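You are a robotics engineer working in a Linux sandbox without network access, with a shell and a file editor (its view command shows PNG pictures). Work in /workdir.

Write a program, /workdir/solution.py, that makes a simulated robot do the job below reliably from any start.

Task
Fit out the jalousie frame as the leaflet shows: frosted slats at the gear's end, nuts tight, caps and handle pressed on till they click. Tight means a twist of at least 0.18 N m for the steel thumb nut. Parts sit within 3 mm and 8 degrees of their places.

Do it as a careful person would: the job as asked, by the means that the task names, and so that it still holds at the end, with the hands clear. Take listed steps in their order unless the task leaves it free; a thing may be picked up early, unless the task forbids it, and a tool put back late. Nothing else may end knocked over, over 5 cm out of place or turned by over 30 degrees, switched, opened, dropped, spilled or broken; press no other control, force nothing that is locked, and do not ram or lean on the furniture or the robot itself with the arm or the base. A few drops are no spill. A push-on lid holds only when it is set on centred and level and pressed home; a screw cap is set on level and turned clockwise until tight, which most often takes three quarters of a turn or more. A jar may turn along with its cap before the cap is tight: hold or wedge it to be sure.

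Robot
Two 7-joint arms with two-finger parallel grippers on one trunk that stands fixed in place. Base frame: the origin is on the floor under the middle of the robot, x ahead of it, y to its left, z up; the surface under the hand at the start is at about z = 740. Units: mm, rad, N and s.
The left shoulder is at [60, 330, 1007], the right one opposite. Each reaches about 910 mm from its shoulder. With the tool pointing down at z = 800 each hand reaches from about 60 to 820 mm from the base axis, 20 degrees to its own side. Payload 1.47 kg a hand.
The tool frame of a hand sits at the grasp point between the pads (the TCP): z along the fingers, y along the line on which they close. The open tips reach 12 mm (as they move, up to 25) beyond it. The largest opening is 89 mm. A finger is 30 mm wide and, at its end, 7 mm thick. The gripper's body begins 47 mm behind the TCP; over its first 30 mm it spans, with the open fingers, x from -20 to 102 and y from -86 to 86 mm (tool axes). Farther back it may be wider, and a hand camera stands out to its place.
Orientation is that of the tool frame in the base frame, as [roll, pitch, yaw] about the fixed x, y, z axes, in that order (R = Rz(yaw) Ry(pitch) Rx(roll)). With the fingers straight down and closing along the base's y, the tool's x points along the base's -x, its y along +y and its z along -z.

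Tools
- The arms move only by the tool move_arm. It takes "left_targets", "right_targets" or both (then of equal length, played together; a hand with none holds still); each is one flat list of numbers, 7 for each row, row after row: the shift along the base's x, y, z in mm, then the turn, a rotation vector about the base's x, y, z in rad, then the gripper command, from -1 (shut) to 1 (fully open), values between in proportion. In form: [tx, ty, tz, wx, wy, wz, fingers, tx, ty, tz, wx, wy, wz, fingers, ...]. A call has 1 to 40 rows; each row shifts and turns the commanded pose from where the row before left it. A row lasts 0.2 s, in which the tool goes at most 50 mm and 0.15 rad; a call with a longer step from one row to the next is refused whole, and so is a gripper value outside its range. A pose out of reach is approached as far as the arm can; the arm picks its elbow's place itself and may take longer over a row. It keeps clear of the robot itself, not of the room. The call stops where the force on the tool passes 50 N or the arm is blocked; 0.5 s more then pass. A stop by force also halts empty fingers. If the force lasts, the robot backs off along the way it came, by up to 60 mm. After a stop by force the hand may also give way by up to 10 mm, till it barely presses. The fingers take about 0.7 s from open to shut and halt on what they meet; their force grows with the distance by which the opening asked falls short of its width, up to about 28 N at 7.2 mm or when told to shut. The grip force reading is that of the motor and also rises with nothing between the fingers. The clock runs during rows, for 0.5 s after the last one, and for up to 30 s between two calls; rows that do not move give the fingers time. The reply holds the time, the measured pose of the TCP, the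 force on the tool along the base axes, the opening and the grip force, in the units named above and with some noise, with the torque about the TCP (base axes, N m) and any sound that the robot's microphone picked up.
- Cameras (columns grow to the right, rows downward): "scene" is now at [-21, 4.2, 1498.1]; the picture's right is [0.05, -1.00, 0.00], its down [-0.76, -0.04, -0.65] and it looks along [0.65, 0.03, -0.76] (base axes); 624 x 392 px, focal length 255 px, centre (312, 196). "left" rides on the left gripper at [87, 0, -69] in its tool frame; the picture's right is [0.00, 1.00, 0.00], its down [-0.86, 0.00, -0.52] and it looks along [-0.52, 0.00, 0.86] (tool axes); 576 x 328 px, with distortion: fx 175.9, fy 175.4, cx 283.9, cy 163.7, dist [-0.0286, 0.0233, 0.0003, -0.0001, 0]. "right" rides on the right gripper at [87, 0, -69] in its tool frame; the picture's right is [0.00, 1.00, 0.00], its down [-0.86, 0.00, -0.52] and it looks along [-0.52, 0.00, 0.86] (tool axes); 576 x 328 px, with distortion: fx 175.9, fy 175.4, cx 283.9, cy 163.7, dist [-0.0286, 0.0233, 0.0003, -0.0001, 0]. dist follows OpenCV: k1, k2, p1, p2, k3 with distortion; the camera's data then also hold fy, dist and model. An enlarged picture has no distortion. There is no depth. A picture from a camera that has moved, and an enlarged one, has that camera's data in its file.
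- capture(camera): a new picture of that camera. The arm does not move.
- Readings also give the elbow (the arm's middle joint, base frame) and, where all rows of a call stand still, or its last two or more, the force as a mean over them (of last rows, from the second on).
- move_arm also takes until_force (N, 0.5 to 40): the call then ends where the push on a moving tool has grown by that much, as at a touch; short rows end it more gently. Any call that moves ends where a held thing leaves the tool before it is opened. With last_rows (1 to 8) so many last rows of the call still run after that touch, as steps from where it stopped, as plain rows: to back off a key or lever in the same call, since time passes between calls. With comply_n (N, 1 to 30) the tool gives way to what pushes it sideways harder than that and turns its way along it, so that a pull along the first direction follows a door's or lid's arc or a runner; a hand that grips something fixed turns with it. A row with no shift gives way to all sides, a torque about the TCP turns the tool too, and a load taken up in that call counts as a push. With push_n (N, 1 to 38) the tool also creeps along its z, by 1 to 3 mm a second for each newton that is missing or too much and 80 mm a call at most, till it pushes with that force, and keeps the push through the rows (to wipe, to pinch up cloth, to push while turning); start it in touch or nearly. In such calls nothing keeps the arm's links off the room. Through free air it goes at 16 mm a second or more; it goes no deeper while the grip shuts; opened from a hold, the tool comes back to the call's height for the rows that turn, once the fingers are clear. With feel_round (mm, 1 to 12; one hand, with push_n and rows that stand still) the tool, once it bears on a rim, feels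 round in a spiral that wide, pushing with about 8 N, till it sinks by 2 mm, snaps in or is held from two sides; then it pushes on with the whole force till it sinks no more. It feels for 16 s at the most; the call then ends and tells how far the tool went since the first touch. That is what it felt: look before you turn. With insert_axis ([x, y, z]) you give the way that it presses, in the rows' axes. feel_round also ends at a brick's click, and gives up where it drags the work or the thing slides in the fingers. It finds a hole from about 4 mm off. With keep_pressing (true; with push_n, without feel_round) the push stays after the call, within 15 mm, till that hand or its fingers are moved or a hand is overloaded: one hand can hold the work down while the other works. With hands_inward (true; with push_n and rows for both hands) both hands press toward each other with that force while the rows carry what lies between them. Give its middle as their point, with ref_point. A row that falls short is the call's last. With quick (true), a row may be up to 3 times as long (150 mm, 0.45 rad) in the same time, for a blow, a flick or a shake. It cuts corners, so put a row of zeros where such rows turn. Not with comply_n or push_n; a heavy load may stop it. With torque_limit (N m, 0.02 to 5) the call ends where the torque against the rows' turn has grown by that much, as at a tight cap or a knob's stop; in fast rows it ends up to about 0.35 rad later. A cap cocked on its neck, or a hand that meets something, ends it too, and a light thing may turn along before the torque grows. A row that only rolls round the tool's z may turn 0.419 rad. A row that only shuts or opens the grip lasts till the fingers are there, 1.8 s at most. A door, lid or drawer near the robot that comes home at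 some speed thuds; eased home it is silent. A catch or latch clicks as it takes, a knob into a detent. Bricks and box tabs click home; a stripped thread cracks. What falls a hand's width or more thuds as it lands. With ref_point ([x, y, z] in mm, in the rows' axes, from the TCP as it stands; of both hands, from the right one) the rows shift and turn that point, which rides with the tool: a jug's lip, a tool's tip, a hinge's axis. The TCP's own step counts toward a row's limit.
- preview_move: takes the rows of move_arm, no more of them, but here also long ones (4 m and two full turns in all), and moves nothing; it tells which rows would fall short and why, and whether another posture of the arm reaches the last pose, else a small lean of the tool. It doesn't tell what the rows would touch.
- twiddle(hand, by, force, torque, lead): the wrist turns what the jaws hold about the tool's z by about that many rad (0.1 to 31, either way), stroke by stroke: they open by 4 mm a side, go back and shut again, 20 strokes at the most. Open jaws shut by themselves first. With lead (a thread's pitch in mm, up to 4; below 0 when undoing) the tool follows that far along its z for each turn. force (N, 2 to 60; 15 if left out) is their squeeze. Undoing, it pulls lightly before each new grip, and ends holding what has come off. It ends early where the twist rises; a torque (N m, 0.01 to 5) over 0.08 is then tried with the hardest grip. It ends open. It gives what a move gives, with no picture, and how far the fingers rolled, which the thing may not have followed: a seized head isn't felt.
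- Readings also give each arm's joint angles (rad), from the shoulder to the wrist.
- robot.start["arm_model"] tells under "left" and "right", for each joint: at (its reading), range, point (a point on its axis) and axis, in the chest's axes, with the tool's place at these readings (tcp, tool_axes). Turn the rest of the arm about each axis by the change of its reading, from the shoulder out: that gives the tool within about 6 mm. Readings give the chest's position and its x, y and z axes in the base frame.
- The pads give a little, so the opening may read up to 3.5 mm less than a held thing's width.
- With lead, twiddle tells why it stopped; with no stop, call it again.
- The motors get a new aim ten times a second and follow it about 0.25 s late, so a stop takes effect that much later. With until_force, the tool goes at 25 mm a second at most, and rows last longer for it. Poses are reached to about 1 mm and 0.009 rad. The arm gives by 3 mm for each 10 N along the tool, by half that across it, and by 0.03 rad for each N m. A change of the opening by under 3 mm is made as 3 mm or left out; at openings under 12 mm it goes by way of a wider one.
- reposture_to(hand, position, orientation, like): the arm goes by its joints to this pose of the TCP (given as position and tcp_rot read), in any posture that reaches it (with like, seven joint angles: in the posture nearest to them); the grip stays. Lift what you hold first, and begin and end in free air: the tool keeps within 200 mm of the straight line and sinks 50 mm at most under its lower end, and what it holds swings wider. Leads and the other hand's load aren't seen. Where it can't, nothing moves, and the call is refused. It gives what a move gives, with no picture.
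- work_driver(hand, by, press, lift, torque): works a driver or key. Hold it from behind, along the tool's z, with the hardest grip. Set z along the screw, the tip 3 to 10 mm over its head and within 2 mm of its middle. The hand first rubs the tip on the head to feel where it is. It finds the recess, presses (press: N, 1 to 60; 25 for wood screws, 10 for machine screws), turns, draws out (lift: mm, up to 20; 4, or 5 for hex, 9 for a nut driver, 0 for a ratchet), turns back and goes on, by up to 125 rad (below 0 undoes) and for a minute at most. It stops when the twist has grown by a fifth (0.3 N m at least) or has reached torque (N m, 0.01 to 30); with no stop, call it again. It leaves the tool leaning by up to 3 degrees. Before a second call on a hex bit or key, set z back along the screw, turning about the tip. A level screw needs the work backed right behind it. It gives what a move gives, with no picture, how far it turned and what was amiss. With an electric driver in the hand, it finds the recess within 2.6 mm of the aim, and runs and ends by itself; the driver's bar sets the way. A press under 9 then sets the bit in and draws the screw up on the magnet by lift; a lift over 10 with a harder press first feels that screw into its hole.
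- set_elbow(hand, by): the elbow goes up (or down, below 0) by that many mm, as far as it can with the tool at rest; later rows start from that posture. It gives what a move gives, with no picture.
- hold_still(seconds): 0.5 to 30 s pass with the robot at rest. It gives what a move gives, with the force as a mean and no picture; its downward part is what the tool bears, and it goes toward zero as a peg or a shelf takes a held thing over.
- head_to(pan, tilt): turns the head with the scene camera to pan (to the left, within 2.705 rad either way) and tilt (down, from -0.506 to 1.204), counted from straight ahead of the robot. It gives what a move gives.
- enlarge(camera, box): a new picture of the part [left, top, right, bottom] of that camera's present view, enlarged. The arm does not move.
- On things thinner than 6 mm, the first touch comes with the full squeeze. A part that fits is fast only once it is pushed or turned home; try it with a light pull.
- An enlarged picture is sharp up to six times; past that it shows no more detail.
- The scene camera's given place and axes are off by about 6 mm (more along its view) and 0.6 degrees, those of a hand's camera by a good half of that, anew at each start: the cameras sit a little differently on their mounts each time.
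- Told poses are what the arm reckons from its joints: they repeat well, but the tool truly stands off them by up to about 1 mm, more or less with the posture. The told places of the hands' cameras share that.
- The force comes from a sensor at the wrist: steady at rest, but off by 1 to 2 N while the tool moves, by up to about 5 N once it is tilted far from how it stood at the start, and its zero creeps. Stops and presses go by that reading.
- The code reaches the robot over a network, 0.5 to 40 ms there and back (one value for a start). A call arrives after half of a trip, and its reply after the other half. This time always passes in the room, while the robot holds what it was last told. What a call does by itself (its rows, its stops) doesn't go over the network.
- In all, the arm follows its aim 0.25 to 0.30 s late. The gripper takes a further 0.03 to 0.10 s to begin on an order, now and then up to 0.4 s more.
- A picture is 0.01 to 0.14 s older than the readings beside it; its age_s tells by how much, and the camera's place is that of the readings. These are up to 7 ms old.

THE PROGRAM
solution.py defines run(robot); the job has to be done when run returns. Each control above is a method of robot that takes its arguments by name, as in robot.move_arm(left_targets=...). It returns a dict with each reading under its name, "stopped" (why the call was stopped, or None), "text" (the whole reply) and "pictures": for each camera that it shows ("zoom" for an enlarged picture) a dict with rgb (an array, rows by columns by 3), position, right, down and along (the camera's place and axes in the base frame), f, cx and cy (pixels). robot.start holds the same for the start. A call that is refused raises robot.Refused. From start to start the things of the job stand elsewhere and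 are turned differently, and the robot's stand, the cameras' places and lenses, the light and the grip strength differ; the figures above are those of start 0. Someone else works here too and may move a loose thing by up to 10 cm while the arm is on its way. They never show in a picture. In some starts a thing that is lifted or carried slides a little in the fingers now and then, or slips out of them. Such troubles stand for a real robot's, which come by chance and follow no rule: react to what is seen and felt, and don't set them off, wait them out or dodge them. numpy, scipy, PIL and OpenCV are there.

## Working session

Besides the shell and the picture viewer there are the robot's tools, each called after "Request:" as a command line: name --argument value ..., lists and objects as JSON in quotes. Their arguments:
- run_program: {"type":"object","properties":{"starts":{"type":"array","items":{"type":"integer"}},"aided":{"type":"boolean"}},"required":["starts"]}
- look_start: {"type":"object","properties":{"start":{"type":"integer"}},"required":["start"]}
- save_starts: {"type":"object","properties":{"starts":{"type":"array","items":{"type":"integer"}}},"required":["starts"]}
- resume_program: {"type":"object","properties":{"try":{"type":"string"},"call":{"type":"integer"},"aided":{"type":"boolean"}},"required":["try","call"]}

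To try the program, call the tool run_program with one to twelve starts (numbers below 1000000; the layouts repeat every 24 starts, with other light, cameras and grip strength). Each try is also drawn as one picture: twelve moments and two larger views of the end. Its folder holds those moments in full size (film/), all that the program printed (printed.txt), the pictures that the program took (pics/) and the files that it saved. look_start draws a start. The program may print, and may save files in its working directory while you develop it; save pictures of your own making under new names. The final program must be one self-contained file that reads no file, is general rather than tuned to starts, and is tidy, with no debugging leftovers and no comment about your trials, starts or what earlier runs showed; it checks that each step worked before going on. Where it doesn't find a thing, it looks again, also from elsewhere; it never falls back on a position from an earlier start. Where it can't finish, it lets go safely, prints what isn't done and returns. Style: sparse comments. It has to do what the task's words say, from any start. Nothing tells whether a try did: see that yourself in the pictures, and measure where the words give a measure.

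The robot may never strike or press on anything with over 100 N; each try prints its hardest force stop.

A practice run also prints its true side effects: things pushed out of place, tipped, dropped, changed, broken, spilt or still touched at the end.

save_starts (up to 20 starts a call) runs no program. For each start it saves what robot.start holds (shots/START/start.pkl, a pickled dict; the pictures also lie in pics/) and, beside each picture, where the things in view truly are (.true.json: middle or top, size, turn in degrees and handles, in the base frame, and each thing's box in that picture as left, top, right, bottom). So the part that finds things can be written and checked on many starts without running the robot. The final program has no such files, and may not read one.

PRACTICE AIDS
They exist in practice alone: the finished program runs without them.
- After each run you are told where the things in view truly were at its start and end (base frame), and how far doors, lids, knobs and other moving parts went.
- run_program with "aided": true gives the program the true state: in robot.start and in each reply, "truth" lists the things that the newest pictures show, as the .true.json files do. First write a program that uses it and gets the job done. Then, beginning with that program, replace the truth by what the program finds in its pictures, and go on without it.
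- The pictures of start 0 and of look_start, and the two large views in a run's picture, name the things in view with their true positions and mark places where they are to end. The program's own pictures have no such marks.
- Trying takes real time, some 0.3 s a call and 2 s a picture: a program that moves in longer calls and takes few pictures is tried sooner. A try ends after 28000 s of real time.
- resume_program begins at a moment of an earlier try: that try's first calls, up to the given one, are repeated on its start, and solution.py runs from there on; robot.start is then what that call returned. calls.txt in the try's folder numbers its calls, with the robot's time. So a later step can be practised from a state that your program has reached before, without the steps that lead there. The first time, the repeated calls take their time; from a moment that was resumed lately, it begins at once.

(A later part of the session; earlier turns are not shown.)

```bash
cd /workdir && cat src/p1_geom.py src/p2*.py
```

```text
"""Fits out the jalousie frame in the leaflet's order.

Things are found by matching edge models to pictures. Grasps are chosen by
reach and clearance, and every joint is checked by depth, force or sound.
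"""
import contextlib
import functools
import itertools

import cv2
import numpy as np
from scipy.spatial.transform import Rotation

DEG = np.pi / 180
EX, EY, EZ = np.eye(3)
TABLE = 740.0


class Trouble(Exception):
    """A step did not work."""


# Geometry. Poses are 4 x 4 matrices.

def norm(v):
    return np.linalg.norm(v, axis=-1)


def unit(v):
    return v / np.maximum(norm(v), 1e-12)[..., None]


def turn(w):
    a = np.sqrt(w[0] ** 2 + w[1] ** 2 + w[2] ** 2)
    if a < 1e-12:
        return np.eye(3)
    x, y, z = w[0] / a, w[1] / a, w[2] / a
    K = np.array([[0, -z, y], [z, 0, -x], [-y, x, 0]])
    return np.eye(3) + np.sin(a) * K + (1 - np.cos(a)) * K @ K


def rotvec(R):
    return Rotation.from_matrix(R).as_rotvec()


def angle(a, b):
    return np.arccos(np.clip(unit(a) @ unit(b), -1, 1))


def swing(a, b):
    """The shortest rotation that takes direction a to b."""
    return turn(unit(np.cross(a, b)) * angle(a, b))


def around(axis, count):
    """Unit vectors all round an axis."""
    a = np.linspace(0, 2 * np.pi, count, endpoint=False)
    return np.c_[np.cos(a), np.sin(a), 0 * a] @ swing(EZ, axis + 1e-6 * EX).T


def pose(t=(0, 0, 0), R=np.eye(3)):
    X = np.eye(4)
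    X[:3, :3], X[:3, 3] = R, t
    return X


def inverse(X):
    return pose(-X[:3, 3] @ X[:3, :3], X[:3, :3].T)


def moved(X, shift):
    return pose(X[:3, 3] + shift, X[:3, :3])


def into(X, P):
    return (P - X[:3, 3]) @ X[:3, :3]


def out_of(X, P):
    return P @ X[:3, :3].T + X[:3, 3]


def pointing(yaw, lean=0.0):
    """Fingers down, the camera's side toward yaw, the fingertips leaning that way."""
    return turn(yaw * EZ) @ turn(-lean * EY) @ np.diag([1.0, -1, -1])


class Shape:
    """Boxes and upright rods: their edges for matching, their bulk for hiding and clearance."""

    def __init__(self, step):
        self.step = step
        self.P, self.T = np.zeros((0, 3)), np.zeros((0, 3))
        self.boxes, self.rods, self.pillows = [], [], []
        self.skin = None

    def add(self, P, T):
        self.P, self.T = np.vstack([self.P, P]), np.vstack([self.T, np.broadcast_to(T, P.shape)])

    def spread(self, a, b):
        n = int(norm(b - a) / self.step + 0.7)
        return a + np.outer((np.arange(n) + 0.5) / max(n, 1), b - a)

    def line(self, a, b):
        a, b = np.array(a, float), np.array(b, float)
        self.add(self.spread(a, b), unit(b - a))

    def ring(self, x, y, z, r):
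        a = np.linspace(0, 2 * np.pi, max(12, int(2 * np.pi * r / self.step)), endpoint=False)
        c, s = np.cos(a), np.sin(a)
        self.add(np.c_[x + r * c, y + r * s, z + 0 * a], np.c_[-s, c, 0 * a])

    def box(self, a, b, edges='all'):
        lo, hi = np.minimum(a, b).astype(float), np.maximum(a, b).astype(float)
        self.boxes.append((lo, hi))
        for k, u, v in itertools.product(range(3), (lo, hi), (lo, hi)):
            a = lo.copy()
            a[k - 1], a[k - 2] = u[k - 1], v[k - 2]
            b = np.where(np.arange(3) == k, hi, a)
            if {'all': True, 'upper': b[2] == hi[2], 'top': a[2] == hi[2], 'none': False}[edges]:
                self.line(a, b)

    def rod(self, x, y, z0, z1, r, rims=(0, 1)):
        self.rods.append((x, y, z0, z1, r))
        for k in rims:
            self.ring(x, y, (z0, z1)[k], r)

    def pillow(self, lo, hi, r):
        lo, hi = np.array(lo, float), np.array(hi, float)
        self.pillows.append((lo + r, hi - r, r))
        self.boxes.append((lo + 0.3 * r, hi - 0.3 * r))

    def outline(self, eye):
        """Points and tangents of the edges seen from eye."""
        P, T = [self.P], [self.T]
        for x, y, z0, z1, r in self.rods:
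            e = eye[:2] - (x, y)
            c = r / max(norm(e), r)
            e = unit(e)
            for side in (-1, 1):
                q = (x, y) + r * (c * e + side * np.sqrt(1 - c * c) * np.array([-e[1], e[0]]))
                P.append(self.spread(np.r_[q, z0], np.r_[q, z1]))
                T.append(np.broadcast_to(EZ, P[-1].shape))
        for (lo, hi, r), axis, side in itertools.product(self.pillows, np.eye(3), (-1, 1)):
            n = side * unit(np.cross(axis, eye - (lo + hi) / 2))
            corner = np.where(n > 0, hi, lo)
            P.append(self.spread(np.where(axis, lo, corner), np.where(axis, hi, corner)) + r * n)
            T.append(np.broadcast_to(axis, P[-1].shape))
        for lo, hi, r in self.pillows:
            n = around(eye - (lo + hi) / 2, int(2 * np.pi * r / self.step))
            P.append(np.where(n > 0, hi, lo) + r * n)
            T.append(unit(np.cross(n, eye - P[-1])))
        P, T = np.vstack(P), np.vstack(T)
        seen = ~self.hides(P, eye)
        return P[seen], T[seen]

    def hides(self, P, eye, skin=0.12):
        d = eye - P
        d = np.where(np.abs(d) < 1e-9, 1e-9, d)
        hidden = np.zeros(len(P), bool)
        for lo, hi in self.boxes:
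            a, b = (lo + skin - P) / d, (hi - skin - P) / d
            hidden |= np.maximum(np.minimum(a, b).max(1), 0) < np.minimum(np.maximum(a, b).min(1), 1)
        A = d[:, 0] ** 2 + d[:, 1] ** 2
        for x, y, z0, z1, r in self.rods:
            u, v = P[:, 0] - x, P[:, 1] - y
            B = u * d[:, 0] + v * d[:, 1]
            w = np.sqrt(np.maximum(B * B - A * (u * u + v * v - (r - skin) ** 2), 0))
            a, b = (z0 + skin - P[:, 2]) / d[:, 2], (z1 - skin - P[:, 2]) / d[:, 2]
            enter = np.maximum(np.maximum((-B - w) / A, np.minimum(a, b)), 0)
            hidden |= enter < np.minimum(np.minimum((w - B) / A, np.maximum(a, b)), 1)
        return hidden

    def distance(self, P):
        d = np.full(len(P), 1e4)
        for lo, hi in self.boxes:
            q = np.maximum(lo - P, P - hi)
            d = np.minimum(d, norm(np.maximum(q, 0)) + np.minimum(q.max(1), 0))
        for x, y, z0, z1, r in self.rods:
            q = np.c_[np.hypot(P[:, 0] - x, P[:, 1] - y) - r, np.maximum(z0 - P[:, 2], P[:, 2] - z1)]
            d = np.minimum(d, norm(np.maximum(q, 0)) + np.minimum(q.max(1), 0))
        return d

    def bounds(self):
        return self.cloud().min(0), self.cloud().max(0)

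    def cloud(self):
        """Points on the surface."""
        if self.skin is None:
            ticks = lambda a, b: np.linspace(a, b, int((b - a) / max(4, (b - a) / 32)) + 2)
            points = []
            for lo, hi in self.boxes:
                G = np.stack(np.meshgrid(*map(ticks, lo, hi)), -1).reshape(-1, 3)
                points.append(G[((G == lo) | (G == hi)).any(1)])
            for x, y, z0, z1, r in self.rods:
                a, z = np.meshgrid(np.linspace(0, 2 * np.pi, 8 + 4 * int(r / 3), endpoint=False), ticks(z0, z1))
                points.append(np.c_[x + r * np.cos(a.ravel()), y + r * np.sin(a.ravel()), z.ravel()])
            self.skin = np.vstack(points)
        return self.skin


# Models. Fixtures have their origin on the table, parts in their middle.

ROWS, SLOTS = (-90, -30, 30, 90), (-75, -25, 25, 75)
PIN_Y, JAMB_TOP, PLATE_TOP = 145, 40, 20
GEAR, STUD_X = np.array([-85.0, -200, 0]), 40


def frame_shape(step, pins):
    s = Shape(step)
    s.box([-139.8, -159.7, 0], [-30.2, -225, PLATE_TOP], 'upper')
    for side in (-1, 1):
        s.box([-139.8, side * 125, 0], [139.8, side * 159.7, JAMB_TOP], 'upper')
        s.box([side * 122.2, -125, 0], [side * 139.8, 125, 29.2], 'top')
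        for end in (-1, 1):
            s.box([end * 139.8, side * 55.4, 0], [end * 157.7, side * 104.6, 17], 'top')
        for x in ROWS:
            s.box([x - 7, side * 104, 0], [x + 7, side * 125, 72], 'none')
    if pins:
        s.step = 1.0
        s.ring(*GEAR[:2], PLATE_TOP, 4.5)
        tips = [(x, y, JAMB_TOP, 61.7 if abs(x) > 60 else 53) for x in ROWS for y in (-PIN_Y, PIN_Y)]
        for x, y, foot, top in tips + [(GEAR[0] + d, GEAR[1], PLATE_TOP, 40) for d in (-STUD_X, STUD_X)]:
            s.rod(x, y, foot, top - 1, 2.8, rims=())
            s.ring(x, y, top, 1.8)
    return s


def board_shape(step, whole=True):
    s = Shape(step)
    if whole:
        s.box([-134.8, -99.8, 0], [134.8, 99.8, 8.7], 'top')
    else:
        for u, v in itertools.product((-1, 1), (-1, 1)):
            s.box([u * 128, v * 93, 0], [u * 138, v * 103, 9], 'none')
    for x in (-60, 60):
        s.box([x - 3.6, 12, 9], [x + 3.6, 90, 16], 'none')
    s.rod(105, -75, 9, 22, 9.9)
    for x, y in ((-35, -75), (-35, -25), (39, -75)):
        s.rod(x, y, 9, 21, 2.5, rims=())
    return s


def rack_shape(step, filled=()):
    s = Shape(step)
    s.box([-100, -100, 0], [100, 100, 12], 'top')
    for x, u, v in itertools.product(SLOTS, (-1, 1), (-1, 1)):
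        s.box([x + 3.7 * u, 72.4 * v, 12], [x + 16 * u, 97 * v, 42], 'top')
    for x in filled:
        s.box([x - 2.5, -119.8, 12], [x + 2.5, 119.8, 87])
    return s


def leaflet_shape(step):
    s = Shape(step)
    s.box([0, -220, 0], [3, 220, 300], 'none')
    for a, b in (((-210, 0), (-210, 300)), ((210, 0), (210, 300)), ((-210, 0), (210, 0)), ((-210, 300), (210, 300))):
        s.line((0, *a), (0, *b))
    return s


def bar_marks(step):
    """A bar's holes and ends, which tell it from other straight edges."""
    s = Shape(step)
    s.box([-106, -9, -4.5], [106, 9, 4.5], 'none')
    for x, z in itertools.product(ROWS, (-4.5, 4.5)):
        s.ring(x, 0, z, 3.2)
    for x, side in itertools.product((-106, 106), (-1, 1)):
        s.line([x, -9, 4.5 * side], [x, 9, 4.5 * side])
        s.line([x, 9 * side, -4.5], [x, 9 * side, 4.5])
    return s


def part_shape(kind, step):
    s = Shape(step)
    if kind == 'slat':
        s.box([-2.5, -119.8, -37.5], [2.5, 119.8, 37.5])
    elif kind == 'bar':
        s.box([-106, -9, -4.5], [106, 9, 4.5])
        for x, z in itertools.product(ROWS, (-4.5, 4.5)):
            s.ring(x, 0, z, 3.2)
    elif kind == 'cap':
        s.rod(0, 0, -9, 7, 7.5)
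        s.rod(0, 0, 7, 9, 5.5, rims=(1,))
        s.ring(0, 0, -9, 3.8)
    elif kind == 'spindle':
        s.rod(0, 0, -26.8, -15, 3.9)
        s.rod(0, 0, -15, 6, 8.9)
        s.rod(0, 0, 6, 26.6, 3.9)
        s.rod(0, 0, -28, 28, 2.8)
    elif kind == 'housing':
        s.rod(0, 0, -13.5, 13.5, 17)
        s.ring(0, 0, 13.5, 5.3)
        s.box([-34, -10, -13.5], [34, 10, -8.3], 'none')
        for side in (-1, 1):
            s.rod(side * STUD_X, 0, -13.5, -8.3, 10.5)
            s.ring(side * STUD_X, 0, -8.3, 4.4)
            for z in (-13.5, -8.3):
                s.line([-34, side * 10, z], [34, side * 10, z])
    elif kind == 'nut':
        s.rod(0, 0, -16, 5, 7.5)
        s.rod(0, 0, 5, 16, 12.6)
        for z in (-16, 16):
            s.ring(0, 0, z, 3.5)
    elif kind == 'handle':
        s.rod(0, 0, -16, 6.2, 7.9)
        s.rod(0, 0, 6.2, 7.8, 6.3, rims=(1,))
        s.ring(0, 0, -16, 4.5)
        s.pillow([-23.9, -4.1, 1.8], [23.9, 4.1, 16], 3)
    return s


@functools.lru_cache(None)
def wire(shape):
    """A shape with every one of its edges."""
    s = Shape(2)
    for lo, hi in shape.boxes:
        s.box(lo, hi)
    for rod in shape.rods:
        s.rod(*rod)
    return s


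def tip_reach(width):
    """How far the fingertips stand beyond the TCP at this opening."""
    return np.sqrt(55 ** 2 - (width / 2 - 9) ** 2) - 29.9


@functools.lru_cache(None)
def hand_shape(width):
    s, h, tip = Shape(10), width / 2, tip_reach(width)
    for side in (-1, 1):
        s.box([-15.5, side * h, tip - 40], [15.5, side * (h + 7), tip], 'none')
        s.box([-8.5, side * h, tip - 40], [8.5, side * (h + 13.5), tip - 9], 'none')
        s.box([-14, side * h, tip - 56], [14, side * (h + 22), tip - 39], 'none')
        s.box([-14, side * h, tip - 90], [14, side * min(h + 50, 86), tip - 54], 'none')
    s.box([-21, -52, -80], [28, 52, -47], 'none')
    s.box([-57, -17, -122], [-30, 17, -79], 'none')
    s.box([-39, -52, -200], [39, 52, -80], 'none')
    s.box([30, -16, -128], [112, 16, -76], 'none')
    s.box([80, -16, -80], [103, 16, -65], 'none')
    return s


COUNTS = {'slat': 4, 'bar': 2, 'cap': 4, 'spindle': 1, 'housing': 1, 'nut': 2, 'handle': 1}
LONG, ROUND = ('slat', 'bar'), ('cap', 'spindle', 'nut')
FINE = {kind: part_shape(kind, 2.0 if kind in LONG else 0.8) for kind in COUNTS}
LENGTHWISE, BAR_MARKS = {'slat': EY, 'bar': EX}, bar_marks(1.2)
FRAME, BARE_FRAME = frame_shape(3, True), frame_shape(4, False)
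BOARD, BOARD_TRIM = board_shape(3), board_shape(3, whole=False)
RACK, LEAFLET = rack_shape(3), leaflet_shape(5)


# Vision

class Lens:
    """What is learnt about a camera: its mounting error and the colour that it gives to grey steel."""

    def __init__(self):
        self.error, self.grey = np.zeros(6), np.ones(3)

    def balance(self, photos, frame):
        jambs = np.array([[x, y, JAMB_TOP] for x in range(-130, 131, 10) for y in (-153, -135, 135, 153)])
        self.grey = self.grey * np.median(colours(out_of(frame, jambs), photos), 0)


class Photo:
    """An enlarged picture. Blockers are (shape, pose) of things in the way."""

    def __init__(self, picture, lens, blockers=()):
        self.rgb, self.f, self.lens, self.blockers = picture['rgb'], picture['f'], lens, list(blockers)
        self.centre = np.array([picture['cx'], picture['cy']]) - 0.5
        self.size = np.array(self.rgb.shape[1::-1])
        axes = Rotation.from_matrix(np.c_[picture['right'], picture['down'], picture['along']])
        self.told = pose(picture['position'], axes.as_matrix())
        image = cv2.GaussianBlur(tone(self.rgb), (0, 0), 1.0)
        self.slopes = np.dstack([cv2.Sobel(image, -1, 1, 0, scale=1 / 8), cv2.Sobel(image, -1, 0, 1, scale=1 / 8)])
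        self.fresh = np.ones(self.rgb.shape[:2], np.float32)
        self.grain = max(0.25, float(np.percentile(np.sqrt((self.slopes[::3, ::3] ** 2).mean(2)), 35)))

    @property
    def camera(self):
        return self.told @ pose(self.lens.error[:3], turn(self.lens.error[3:]))

    def project(self, P):
        q = into(self.camera, P)
        return self.centre + self.f * q[..., :2] / np.maximum(q[..., 2:], 1)

    def shows(self, P, blockers=()):
        uv = self.project(P)
        seen = ((uv > 4) & (uv < self.size - 5)).all(1)
        for shape, X in self.blockers + list(blockers):
            seen[seen] = ~shape.hides(into(X, P[seen]), into(X, self.camera[:3, 3]), skin=-0.5)
        return seen

    def erase(self, solids):
        """Rubs out the edges of things that are known."""
        for shape, X in solids:
            P = out_of(X, wire(shape).outline(into(X, self.camera[:3, 3]))[0])
            P = P[self.shows(P, [solid for solid in solids if solid[1] is not X and solid[0] is not FRAME])]
            for u, v in np.round(self.project(P)).astype(int):
                cv2.circle(self.fresh, (int(u), int(v)), 2, 0, -1)
        self.slopes *= self.fresh[..., None]

    def edges(self, uv, n, reach):
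        """Offset and strength of the likeliest edge along each normal."""
< truncated lines 407-512 >
...      self.margin = int(margin / cell)
        nx, ny = (np.ones(2) * half / cell).astype(int) + self.margin
        self.corner = self.middle[:2] - cell * np.array([nx - self.margin, ny - self.margin])
        P = self.middle + cell * np.stack(np.mgrid[-nx:nx + 1, -ny:ny + 1, 0:1], -1)[:, :, 0]
        self.field = np.zeros(P.shape[:2] + (2,), np.float32)
        for photo in photos:
            seen = photo.shows(P[::2, ::2].reshape(-1, 3), blockers).reshape(nx + 1, ny + 1)
            seen = cv2.erode(cv2.resize(seen.astype(np.uint8), P.shape[1::-1]), np.ones((5, 5))) > 0
            if not seen.any():
                continue
            pixels = photo.f * cell / norm(self.eye - self.middle)
            image = cv2.GaussianBlur(tone(photo.rgb), (0, 0), max(0.4 * pixels, 0.3))
            uv = photo.project(P).astype(np.float32)
            image = cv2.remap(image, uv, None, cv2.INTER_LINEAR, borderMode=cv2.BORDER_REPLICATE)
            image = cv2.GaussianBlur(image, (0, 0), 0.6) - cv2.GaussianBlur(image, (0, 0), 3)
            a, b = cv2.Sobel(image, -1, 0, 1, scale=1 / 8), cv2.Sobel(image, -1, 1, 0, scale=1 / 8)
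            m = (a * a + b * b).mean(2)
            ridge = (m > 0.6 * cv2.dilate(m, np.ones((3, 3)))) * cv2.remap(photo.fresh, uv, None, cv2.INTER_NEAREST)
            knee = 1.0 + 8 * np.percentile(m[seen], 35)
            self.field[seen] = (np.dstack([(a * a - b * b).mean(2), (2 * a * b).mean(2)])
                                * (ridge / (m + knee))[..., None])[seen]
        self.field = cv2.GaussianBlur(self.field, (0, 0), 1.0) * 1.5

    def scores(self, shape, R, z):
        """The match of a shape, turned by R and with its origin at height z, at every place."""
        flat = lambda P: (self.eye + (P - self.eye) * (self.middle[2] - self.eye[2]) / (P[:, 2:] - self.eye[2]))[:, :2]
        X, m = pose(np.r_[self.middle[:2], z], R), self.margin
        P, T = shape.outline(into(X, self.eye))
        q = flat(out_of(X, P))
        d = (flat(out_of(X, P + 0.01 * T)) - q) * 100
        stencil = np.zeros((2 * m + 1, 2 * m + 1, 2), np.float32)
        ij = np.clip(np.round((q - self.middle[:2]) / self.cell).astype(int) + m, 0, 2 * m)
        votes = np.c_[d[:, 1] ** 2 - d[:, 0] ** 2, -2 * d[:, 0] * d[:, 1]] / (norm(d)[:, None] + 1e-6)
        np.add.at(stencil, (ij[:, 0], ij[:, 1]), votes / norm(d).sum())
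        return cv2.matchTemplate(self.field, stencil, cv2.TM_CCORR)

    def search(self, shape, attitudes, peaks=1, apart=15):
        """(score, pose) for the best places of each attitude (R, z), best first."""
        found = []
        for R, z in attitudes:
            scores = self.scores(shape, R, z)
            for _ in range(peaks):
                i, j = np.unravel_index(scores.argmax(), scores.shape)
                found.append((float(scores[i, j]), pose(np.r_[self.corner + self.cell * np.array([i, j]), z], R)))
                cv2.circle(scores, (int(j), int(i)), int(apart / self.cell), -1.0, -1)
        return best_first(found)

    def clutter(self):
        """(strength, place) where edges of several directions meet, strongest first."""
        blur = lambda image: cv2.GaussianBlur(image, (0, 0), 7 / self.cell)
        field = self.field * (norm(self.field) > 0.3)[..., None]
        busy, found = blur(norm(field)) - norm(blur(field)), []
        while busy.max() > 0.06:
            i, j = np.unravel_index(busy.argmax(), busy.shape)
            place = self.corner + self.cell * (np.array([i, j]) - self.margin)
            found.append((float(busy[i, j]), np.r_[place, self.middle[2]]))
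            cv2.circle(busy, (int(j), int(i)), int(22 / self.cell), 0.0, -1)
        return found


# The tilts at which parts come to rest, and how far they have rolled then.
RESTING = {'cap': [(0, 0), (90, 0), (180, 0)], 'spindle': [(0, 0), (81, 0), (90, 0), (102, 0)],
           'nut': [(0, 0), (76, 0), (180, 0)], 'handle': [(0, 0), (92, 10), (92, -10), (112, 0)],
           'housing': [(0, 0), (90, 9), (90, -9), (180, 0)], 'bar': [(0, 0)], 'slat': [(0, 0), (90, 90)]}
PROPPED = {'nut': [(62, 0), (90, 0)]}
# These stay upright unless they are dropped.
STEADY = LONG + ('housing',)


def lowest(kind, X):
    return (FINE[kind].cloud() @ X[2, :3]).min() + X[2, 3]


def laid(kind, place, R, floor):
    return pose(np.r_[place[:2], floor - lowest(kind, pose(R=R))], R)


def tilted(tilt, roll=0):
    return turn(tilt * DEG * EX) @ turn(roll * DEG * EZ)


@functools.lru_cache(None)
def attitudes(kind, floor, dropped):
    """The ways a part may rest on a level surface, as (R, z)."""
    found, ways = [], RESTING[kind] + PROPPED.get(kind, [])
    for tilt, roll in ways[:1] if kind in STEADY and not dropped else ways:
        R = tilted(tilt, roll)
        span = 360 if tilt % 180 and kind not in LONG else 1 if kind in ROUND else 180
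        step = 2 if kind in LONG else {'housing': 6, 'cap': 20}.get(kind, 12)
        found += [(turn(yaw * DEG * EZ) @ R, floor - lowest(kind, pose(R=R))) for yaw in range(0, span, step)]
    return found


def settled(kind, X, floors):
    """The resting poses that are nearly X."""
    up, found = X[2, :3], []
    for (tilt, roll), floor in itertools.product(RESTING[kind], floors):
        ups = [tilted(tilt, roll + 180)[2], tilted(tilt, roll)[2]]
        if kind in ROUND:
            ups = [np.r_[unit(up[:2]) * np.sin(tilt * DEG), np.cos(tilt * DEG)]]
        true_up = min(ups, key=lambda u: angle(u, up))
        Y = laid(kind, X[:3, 3], X[:3, :3] @ swing(true_up, up), floor)
        leeway = 22 if tilt % 180 else 16 if kind == 'bar' else 6
        if angle(true_up, up) < leeway * DEG and abs(Y[2, 3] - X[2, 3]) < (7 if tilt % 180 else 3):
            found += [moved(Y, d * unit(np.cross(Y[:3, 2], EZ))) for d in ((0, -2, 2) if tilt % 180 else (0,))]
    return found


def hues(kind, rgb):
    """Which of the colours a kind of part may have."""
    g, b = (rgb[:, 1:] / rgb[:, :1]).T
    brown = (g < 0.89) & (b > 0.5)
    return {'cap': (b < 0.5) & (g - b < 0.36) & (g < 0.7), 'spindle': (b < 0.5) & (g - b > 0.33), 'housing': brown,
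            'handle': brown, 'bar': b > 0.85, 'nut': b > 0.8, 'slat': b > 0}[kind]


def merit(kind, X, photos, blockers=()):
    """How well a part at X agrees with the pictures in outline and colour."""
    share = hues(kind, colours(out_of(X, 0.8 * FINE[kind].cloud()), photos, blockers)).mean()
    score = agreement(FINE[kind], X, photos, blockers, kind not in LONG)
    # Bright metal mirrors the table, which hides its colour and some of its edges.
    score *= min(1.35 if kind == 'spindle' else 1, (0.5 if kind == 'nut' else 0.1) + 1.8 * share)
    return score * min(1, 0.1 + 2 * agreement(BAR_MARKS, X, photos, blockers)) ** 2 if kind == 'bar' else score


def novelty(X, photos):
    """The share of the colours at a small part that don't occur round it, in light or shade."""
    ring = around(photos[0].camera[:3, 3] - X[:3, 3], 60)
    inner, outer = (np.log(colours(X[:3, 3] + np.vstack([r * ring for r in radii]), photos))
                    for radii in ((3, 6, 9), (28, 34)))
    change = inner[:, None] - outer[1:]
    light = change.mean(2)
    return (((np.ptp(change, axis=2) < 0.12) & (light > -0.8) & (light < 0.15)).sum(1) < 3).mean()


def frosted(X, photos, blockers):
    rgb = colours(out_of(X, FINE['slat'].cloud() * [1, 0.6, 0.5] + 12 * EZ), photos, blockers)
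    return bool(np.median(rgb[:, 1] / rgb[:, 2]) < 1.1)


def squarest(photos, place):
    """The one picture, in a list, that has this place nearest to its middle."""
    return [min(photos, key=lambda photo: np.abs(photo.project(place) / photo.size - 0.5).max())]


def best_first(found):
    return sorted(found, key=lambda f: -f[0])


def distinct(found, count, apart, twist=9.0):
    """The best (score, pose) pairs that differ in place or in the direction of their axes."""
    kept = []
    for score, X in best_first(found):
        if all(norm(X[:3, 3] - Y[:3, 3]) > apart or angle(X[:3, 2], Y[:3, 2]) > twist for _, Y in kept):
            kept.append((score, X))
            if len(kept) == count:
                break
    return kept


def along_ray(X, eye, z):
    """X moved along the line of sight to height z."""
    return moved(X, (eye - X[:3, 3]) * (z - X[2, 3]) / (eye[2] - X[2, 3]))


def rivals(kind, X):
    """X and the poses that are easily mistaken for it."""
    if kind == 'slat':
        across = EX if abs(X[2, 0]) < 0.7 else EZ
        return [X @ pose(x * across + y * EY) for x in (0, -4, 4) for y in (0, -6, 6, -12, 12)]
    if kind == 'bar':
        return [X @ pose([x, 0, 0]) for x in (0, -4, 4, -8, 8, -12, 12)]
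    if kind == 'handle':
        tipped = [X @ pose(9 * EZ, turn(a * DEG * EX)) @ pose(-9 * EZ) for a in (0, -10, 10, -19, 19)]
        return tipped + [X @ pose([x, 0, 0]) for x in (-5, -2.5, 2.5, 5)]
    if kind == 'housing':
        return [X]
    level = unit(np.cross(X[:3, 2], EZ) + 1e-6 * EX)
    swapped = pose(X[:3, 3], turn(np.pi * np.cross(level, X[:3, 2])) @ X[:3, :3])
    return [Y @ pose([0, 0, z]) for Y in (X, swapped) for z in ((0, -3, 3, -6, 6, -9, 9) if abs(X[2, 2]) < 0.8 else (0,))]


def jolted(X, photos):
    """Poses round X from which a fit may end in a better place."""
    tips = [turn(a * axis) @ X[:3, :3] for axis in X[:3, :3].T for a in (-0.13, 0.13) if abs(axis[2]) < 0.9]
    return [along_ray(pose(X[:3, 3], R), photo.camera[:3, 3], X[2, 3] + rise)
            for R in tips + [X[:3, :3]] for rise in (-2.5, 2.5) for photo in photos]


def grounded(kind, X, eye, heights):
    """The poses along the line of sight in which a part at X neither floats nor sinks in."""
    footprint = (0.55 if kind == 'slat' else 0.75) * FINE[kind].cloud()
    path = [along_ray(X, eye, X[2, 3] - lowest(kind, X) + TABLE + z) for z in (0, 10, 20, 35, 50)]
    floors, found = np.unique(np.round([heights(out_of(Y, footprint)).max() for Y in path], 1)), []
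    for floor in floors:
        Y = along_ray(X, eye, X[2, 3] - lowest(kind, X) + floor)
        found.append((-abs(heights(out_of(Y, footprint)).max() - floor), Y))
    return [Y for misfit, Y in found if misfit > max(m for m, _ in found) - 1]


def pinpoint(kind, photos, near, heights, blockers, dropped, within=26):
    """(merit, pose) of a part near the pose that it is believed to have."""
    shape, long, stereo = FINE[kind], kind in LONG, len(photos) > 1
    tried = [near, moved(near, 4 * EZ)] if stereo else rivals(kind, near) if long else []
    for photo in photos if within else ():
        cell = max(1.2 if long else 0.7, 1.2 * norm(photo.camera[:3, 3] - near[:3, 3]) / photo.f)
        sheet = Sheet([photo], near[:3, 3], within, cell, 170 if long else 65)
        floor = np.median(heights(out_of(near, shape.cloud())))
        for _, X in distinct(sheet.search(shape, attitudes(kind, round(floor), dropped), 2), 6, 6, 0.3):
            tried += grounded(kind, X, sheet.eye, heights)

    def best(poses, shift, twist, reaches):
        fits = [refine(shape, X, photos, shift, twist, reaches, blockers) for X in poses]
        return best_first([(merit(kind, X, photos, blockers), X) for X in fits if lowest(kind, X) > TABLE - 3]
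                          + [(0, near)])[0]

    twist = [0.03, 0.03, 0.1] if long else 0.2
    score, X = 0, best(tried, [4, 4, 0.5], twist, (4, 3, 2, 1.5, 1))[1]
    for hop in range(4 if stereo else 1):
        before, tried = score, rivals(kind, X) + (jolted(X, photos) if hop else [])
        score, X = best(tried, [3, 3, 1.5 if stereo else 0.3], twist, (2.5, 2, 1.5, 1, 0.7, 0.7))
        floors = np.unique(heights(out_of(X, shape.cloud())))
        rest = best(settled(kind, X, floors), [1.5, 1.5, 0.01], [1e-4, 1e-4, 0.05], (2, 1.5, 1, 0.7))
        if rest[0] > max(0.6, 0.9 * score) or score < max(before + 0.01, 0.15):
            break
    return rest if rest[0] > (0.9 if len(floors) > 1 else 0.75) * score else (score, X)


def fallen(kind, photos, place, solids):
    """[(merit, pose)] of a long part that has fallen near a place and rests on the table or the solids."""
    shape, axis, tried = FINE[kind], LENGTHWISE[kind], []

    def room(X):
        P = out_of(X, shape.cloud()[::3])
        return min([lowest(kind, X) - TABLE] + [s.distance(into(Y, P)).min() for s, Y in near])

    near = [(s, Y) for s, Y in solids if s.distance(into(Y, place[None]))[0] < 300]
    rolls = (0, 90) if kind == 'bar' else range(0, 180, 30)
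    for photo in photos:
        photo.erase(solids)
        eye, seeds = photo.camera[:3, 3], []
        sheets = [Sheet([photo], np.r_[place[:2], TABLE + z], 160, 1.7, 135) for z in (8, 35, 62, 90)]
        for yaws in np.arange(0, 180, 2).reshape(10, -1):
            turns = [turn(yaw * DEG * EZ) @ turn(roll * DEG * axis) for yaw in yaws for roll in rolls]
            found = [f for sheet in sheets for f in sheet.search(shape, [(R, sheet.middle[2]) for R in turns])]
            found = distinct([(score, along_ray(X, eye, TABLE)) for score, X in found], 4, 10, 0.4)
            seeds += [(score * 0.8 ** rank, X) for rank, (score, X) in enumerate(found)]
        for (_, X), z, slope in itertools.product(best_first(seeds)[:12], range(3, 100, 5), range(-20, 21, 4)):
            R = turn(slope * DEG * np.cross(X[:3, :3] @ axis, EZ)) @ X[:3, :3]
            tried.append(along_ray(pose(X[:3, 3], R), eye, TABLE + z))
    twist = 0.05 + 0.25 * axis
    fit = lambda X, reaches: refine(shape, X, photos, 5, twist, reaches, solids, axes=X[:3, :3])
    rated = lambda poses: [(merit(kind, X, photos, solids), X) for X in poses if -3 < room(X) < 5]
    found = [fit(X, (5, 3.5, 2.5)) for X in tried if -5 < room(X) < 5]
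    found = distinct([(agreement(shape, X, photos, solids), X) for X in found], 10, 4, 0.2)
    for slides in (range(-36, 37, 6), (0, -3, 3)):
        tried = [X @ pose(slide * axis) for _, X in found for slide in slides]
        found = distinct(rated(fit(X, (4, 3, 2, 1.5, 1, 1)) for X in tried), 3, 4, 0.2)
    return found[:1]


def locate(shape, photos, middle, half, blockers):
    """(agreement, pose) of a fixture that stands somewhere in an area."""
    counts, found = np.ceil(np.ones(2) * half / 230).astype(int), []
    turns = [(turn(yaw * DEG * EZ), TABLE) for yaw in range(-80, 81, 2)]
    for cell in np.ndindex(*counts):
        centre = np.r_[middle[:2] + half * ((2 * np.array(cell) + 1) / counts - 1), TABLE + 0.7 * shape.bounds()[1][2]]
        sheet = Sheet(photos, centre, half / counts, 2.5, 200, blockers)
        found += sheet.search(shape, turns, 2, 20)
    fit = lambda X: refine(shape, X, photos, [12, 12, 0.1], [1e-3, 1e-3, 0.05], (9, 7, 5, 4, 3, 2), blockers)
    best = lambda poses: best_first([(agreement(shape, X, photos, blockers), X) for X in map(fit, poses)])[0]
    X = best(X for _, X in distinct(found, 5, 15))[1]
    for shifts in (np.outer([0, -50, 50], EX), np.outer([0, -10, 10, -21, 21], EY), np.outer([0, -5, 5], EX)):
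        score, X = best([X @ pose(shift) for shift in shifts])
    return score, X
```

```bash
cd /workdir && sed -n 52,165p src/p2_vision.py
```

```text
        self.slopes *= self.fresh[..., None]

    def edges(self, uv, n, reach):
        """Offset and strength of the likeliest edge along each normal."""
        steps = np.arange(-int(reach) - 2, int(reach) + 3)
        t = np.c_[n[:, 1], -n[:, 0]]
        slopes = 0
        for along in (-2, 0, 2):
            at = ((uv + along * t)[:, None] + steps[:, None] * n[:, None]).astype(np.float32)
            slopes = slopes + cv2.remap(self.slopes, at, None, cv2.INTER_LINEAR) / 3
        square = lambda d: ((slopes[..., :3] * d[:, None, :1] + slopes[..., 3:] * d[:, None, 1:]) ** 2).mean(2)
        g = np.sqrt(square(n))
        mid, floor = g[:, 1:-1], 1.5 * self.grain
        upright = (g * g / (g * g + square(t) + 1e-6))[:, 1:-1]
        strength = (mid >= g[:, :-2]) & (mid > g[:, 2:]) & (mid > floor)
        strength = strength * mid / (mid + 2 * floor) * upright ** 3
        j = (strength * np.exp(-(steps[1:-1] / reach) ** 2)).argmax(1)
        i = np.arange(len(j))
        a, b, c = g[i, j], g[i, j + 1], g[i, j + 2]
        return steps[j + 1] + np.clip(0.5 * (a - c) / np.minimum(a - 2 * b + c, -1e-6), -0.5, 0.5), strength[i, j]

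    def match(self, shape, X, reach, blockers=()):
        """For the model's visible edge points: place, pixels per mm of shift, offset, strength, pixel size."""
        C = self.camera
        P, T = shape.outline(into(X, C[:3, 3]))
        P, T = out_of(X, P), T @ X[:3, :3].T
        seen = self.shows(P, blockers) & (norm(np.cross(T, unit(P - C[:3, 3]))) > 0.3)
        P, T = P[seen], T[seen]
        if len(P) < 8:
            return None
        uv, q = self.project(P), into(C, P)
        t = unit(self.project(P + 0.01 * T) - uv)
        n = np.c_[-t[:, 1], t[:, 0]]
        pull = np.c_[n, -(n * q[:, :2]).sum(1) / q[:, 2]] * self.f / q[:, 2:] @ C[:3, :3].T
        pixel = np.median(q[:, 2]) / self.f
        return (P, pull, *self.edges(uv, n, max(reach / pixel, 2)), pixel)


def tone(rgb):
    return np.sqrt(rgb.astype(np.float32) + 8) * 24


def colours(P, photos, blockers=()):
    found = [np.ones(3)]
    for photo in photos:
        u, v = np.round(photo.project(P[photo.shows(P, blockers)])).astype(int).T
        found.append((photo.rgb[v, u] + 2.0) / photo.lens.grey)
    return np.vstack(found)


def agreement(shape, X, photos, blockers=(), all_round=False):
    """How much of the model's outline lies on edges of the pictures, from 0 to 1.

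    With all_round, edges of every direction have to agree.
    """
    total, count, worst = 0.0, 10, []
    for photo in photos:
        found = photo.match(shape, X, 0.6, blockers)
        if found:
            _, pull, offset, strength, pixel = found
            hits = strength * np.exp(-0.5 * (offset / max(1.0, 0.45 / pixel)) ** 2)
            total, count = total + hits.sum(), count + len(hits)
            bins = np.cos(np.arctan2(*(pull @ photo.camera[:3, :2]).T)[:, None] - np.arange(8) * np.pi / 8) ** 4
            worst.append((hits @ bins / (bins.sum(0) + 2)).min())
    return min(total / count, 1.3 * np.mean(worst)) if all_round and worst else total / count


def refine(shape, X, photos, shift, twist, reaches, blockers=(), lens=None, axes=np.eye(3)):
    """Fits a pose to the pictures' edges, and with lens the camera's mounting too.

    shift and twist say how far X may be off along and about the axes, reaches how far to look.
    """
    X0, size = X, 12 + 3 * len(photos)
    spread = np.r_[np.ones(3) * shift, np.ones(3) * twist, [3.5] * 3, [0.007] * 3, [0.3] * (size - 12)]
    basis = np.eye(size)
    basis[:3, :3] = basis[3:6, 3:6] = axes
    prior = basis @ np.diag(spread ** -2.0) @ basis.T
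    for reach in reaches:
        drift = np.zeros(size)
        drift[:6] = np.r_[X[:3, 3] - X0[:3, 3], rotvec(X[:3, :3] @ X0[:3, :3].T)]
        if lens is not None:
            drift[6:12] = lens.error
        H, g = prior.copy(), -prior @ drift
        for i, photo in enumerate(photos):
            found = photo.match(shape, X, reach, blockers)
            if not found:
                continue
            P, pull, offset, strength, pixel = found
            J, C = np.zeros((len(P), size)), photo.camera
            J[:, :6] = np.c_[pull, np.cross(P - X[:3, 3], pull)]
            if lens is not None:
                J[:, 6:12] = -np.c_[pull @ C[:3, :3], np.cross(P - C[:3, 3], pull) @ C[:3, :3]]
            if len(photos) > 1:
                J[:, 12 + 3 * i:15 + 3 * i] = -pull
            weight = 0.15 * strength / (1 + (offset / max(0.4 * reach / pixel, 0.8)) ** 2)
            H += J.T @ (J * weight[:, None])
            g += J.T @ (weight * offset)
        step = np.linalg.solve(H, g)
        X = pose(X[:3, 3] + step[:3], turn(step[3:6]) @ X[:3, :3])
        if lens is not None:
            lens.error += step[6:12]
    return X


class Sheet:
    """The edge directions of some pictures from one viewpoint, laid out on a level plane."""

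    def __init__(self, photos, middle, half, cell, margin, blockers=()):
        self.eye, self.middle, self.cell = photos[0].camera[:3, 3], np.array(middle, float), cell
        self.margin = int(margin / cell)
        nx, ny = (np.ones(2) * half / cell).astype(int) + self.margin
        self.corner = self.middle[:2] - cell * np.array([nx - self.margin, ny - self.margin])
        P = self.middle + cell * np.stack(np.mgrid[-nx:nx + 1, -ny:ny + 1, 0:1], -1)[:, :, 0]
        self.field = np.zeros(P.shape[:2] + (2,), np.float32)
```

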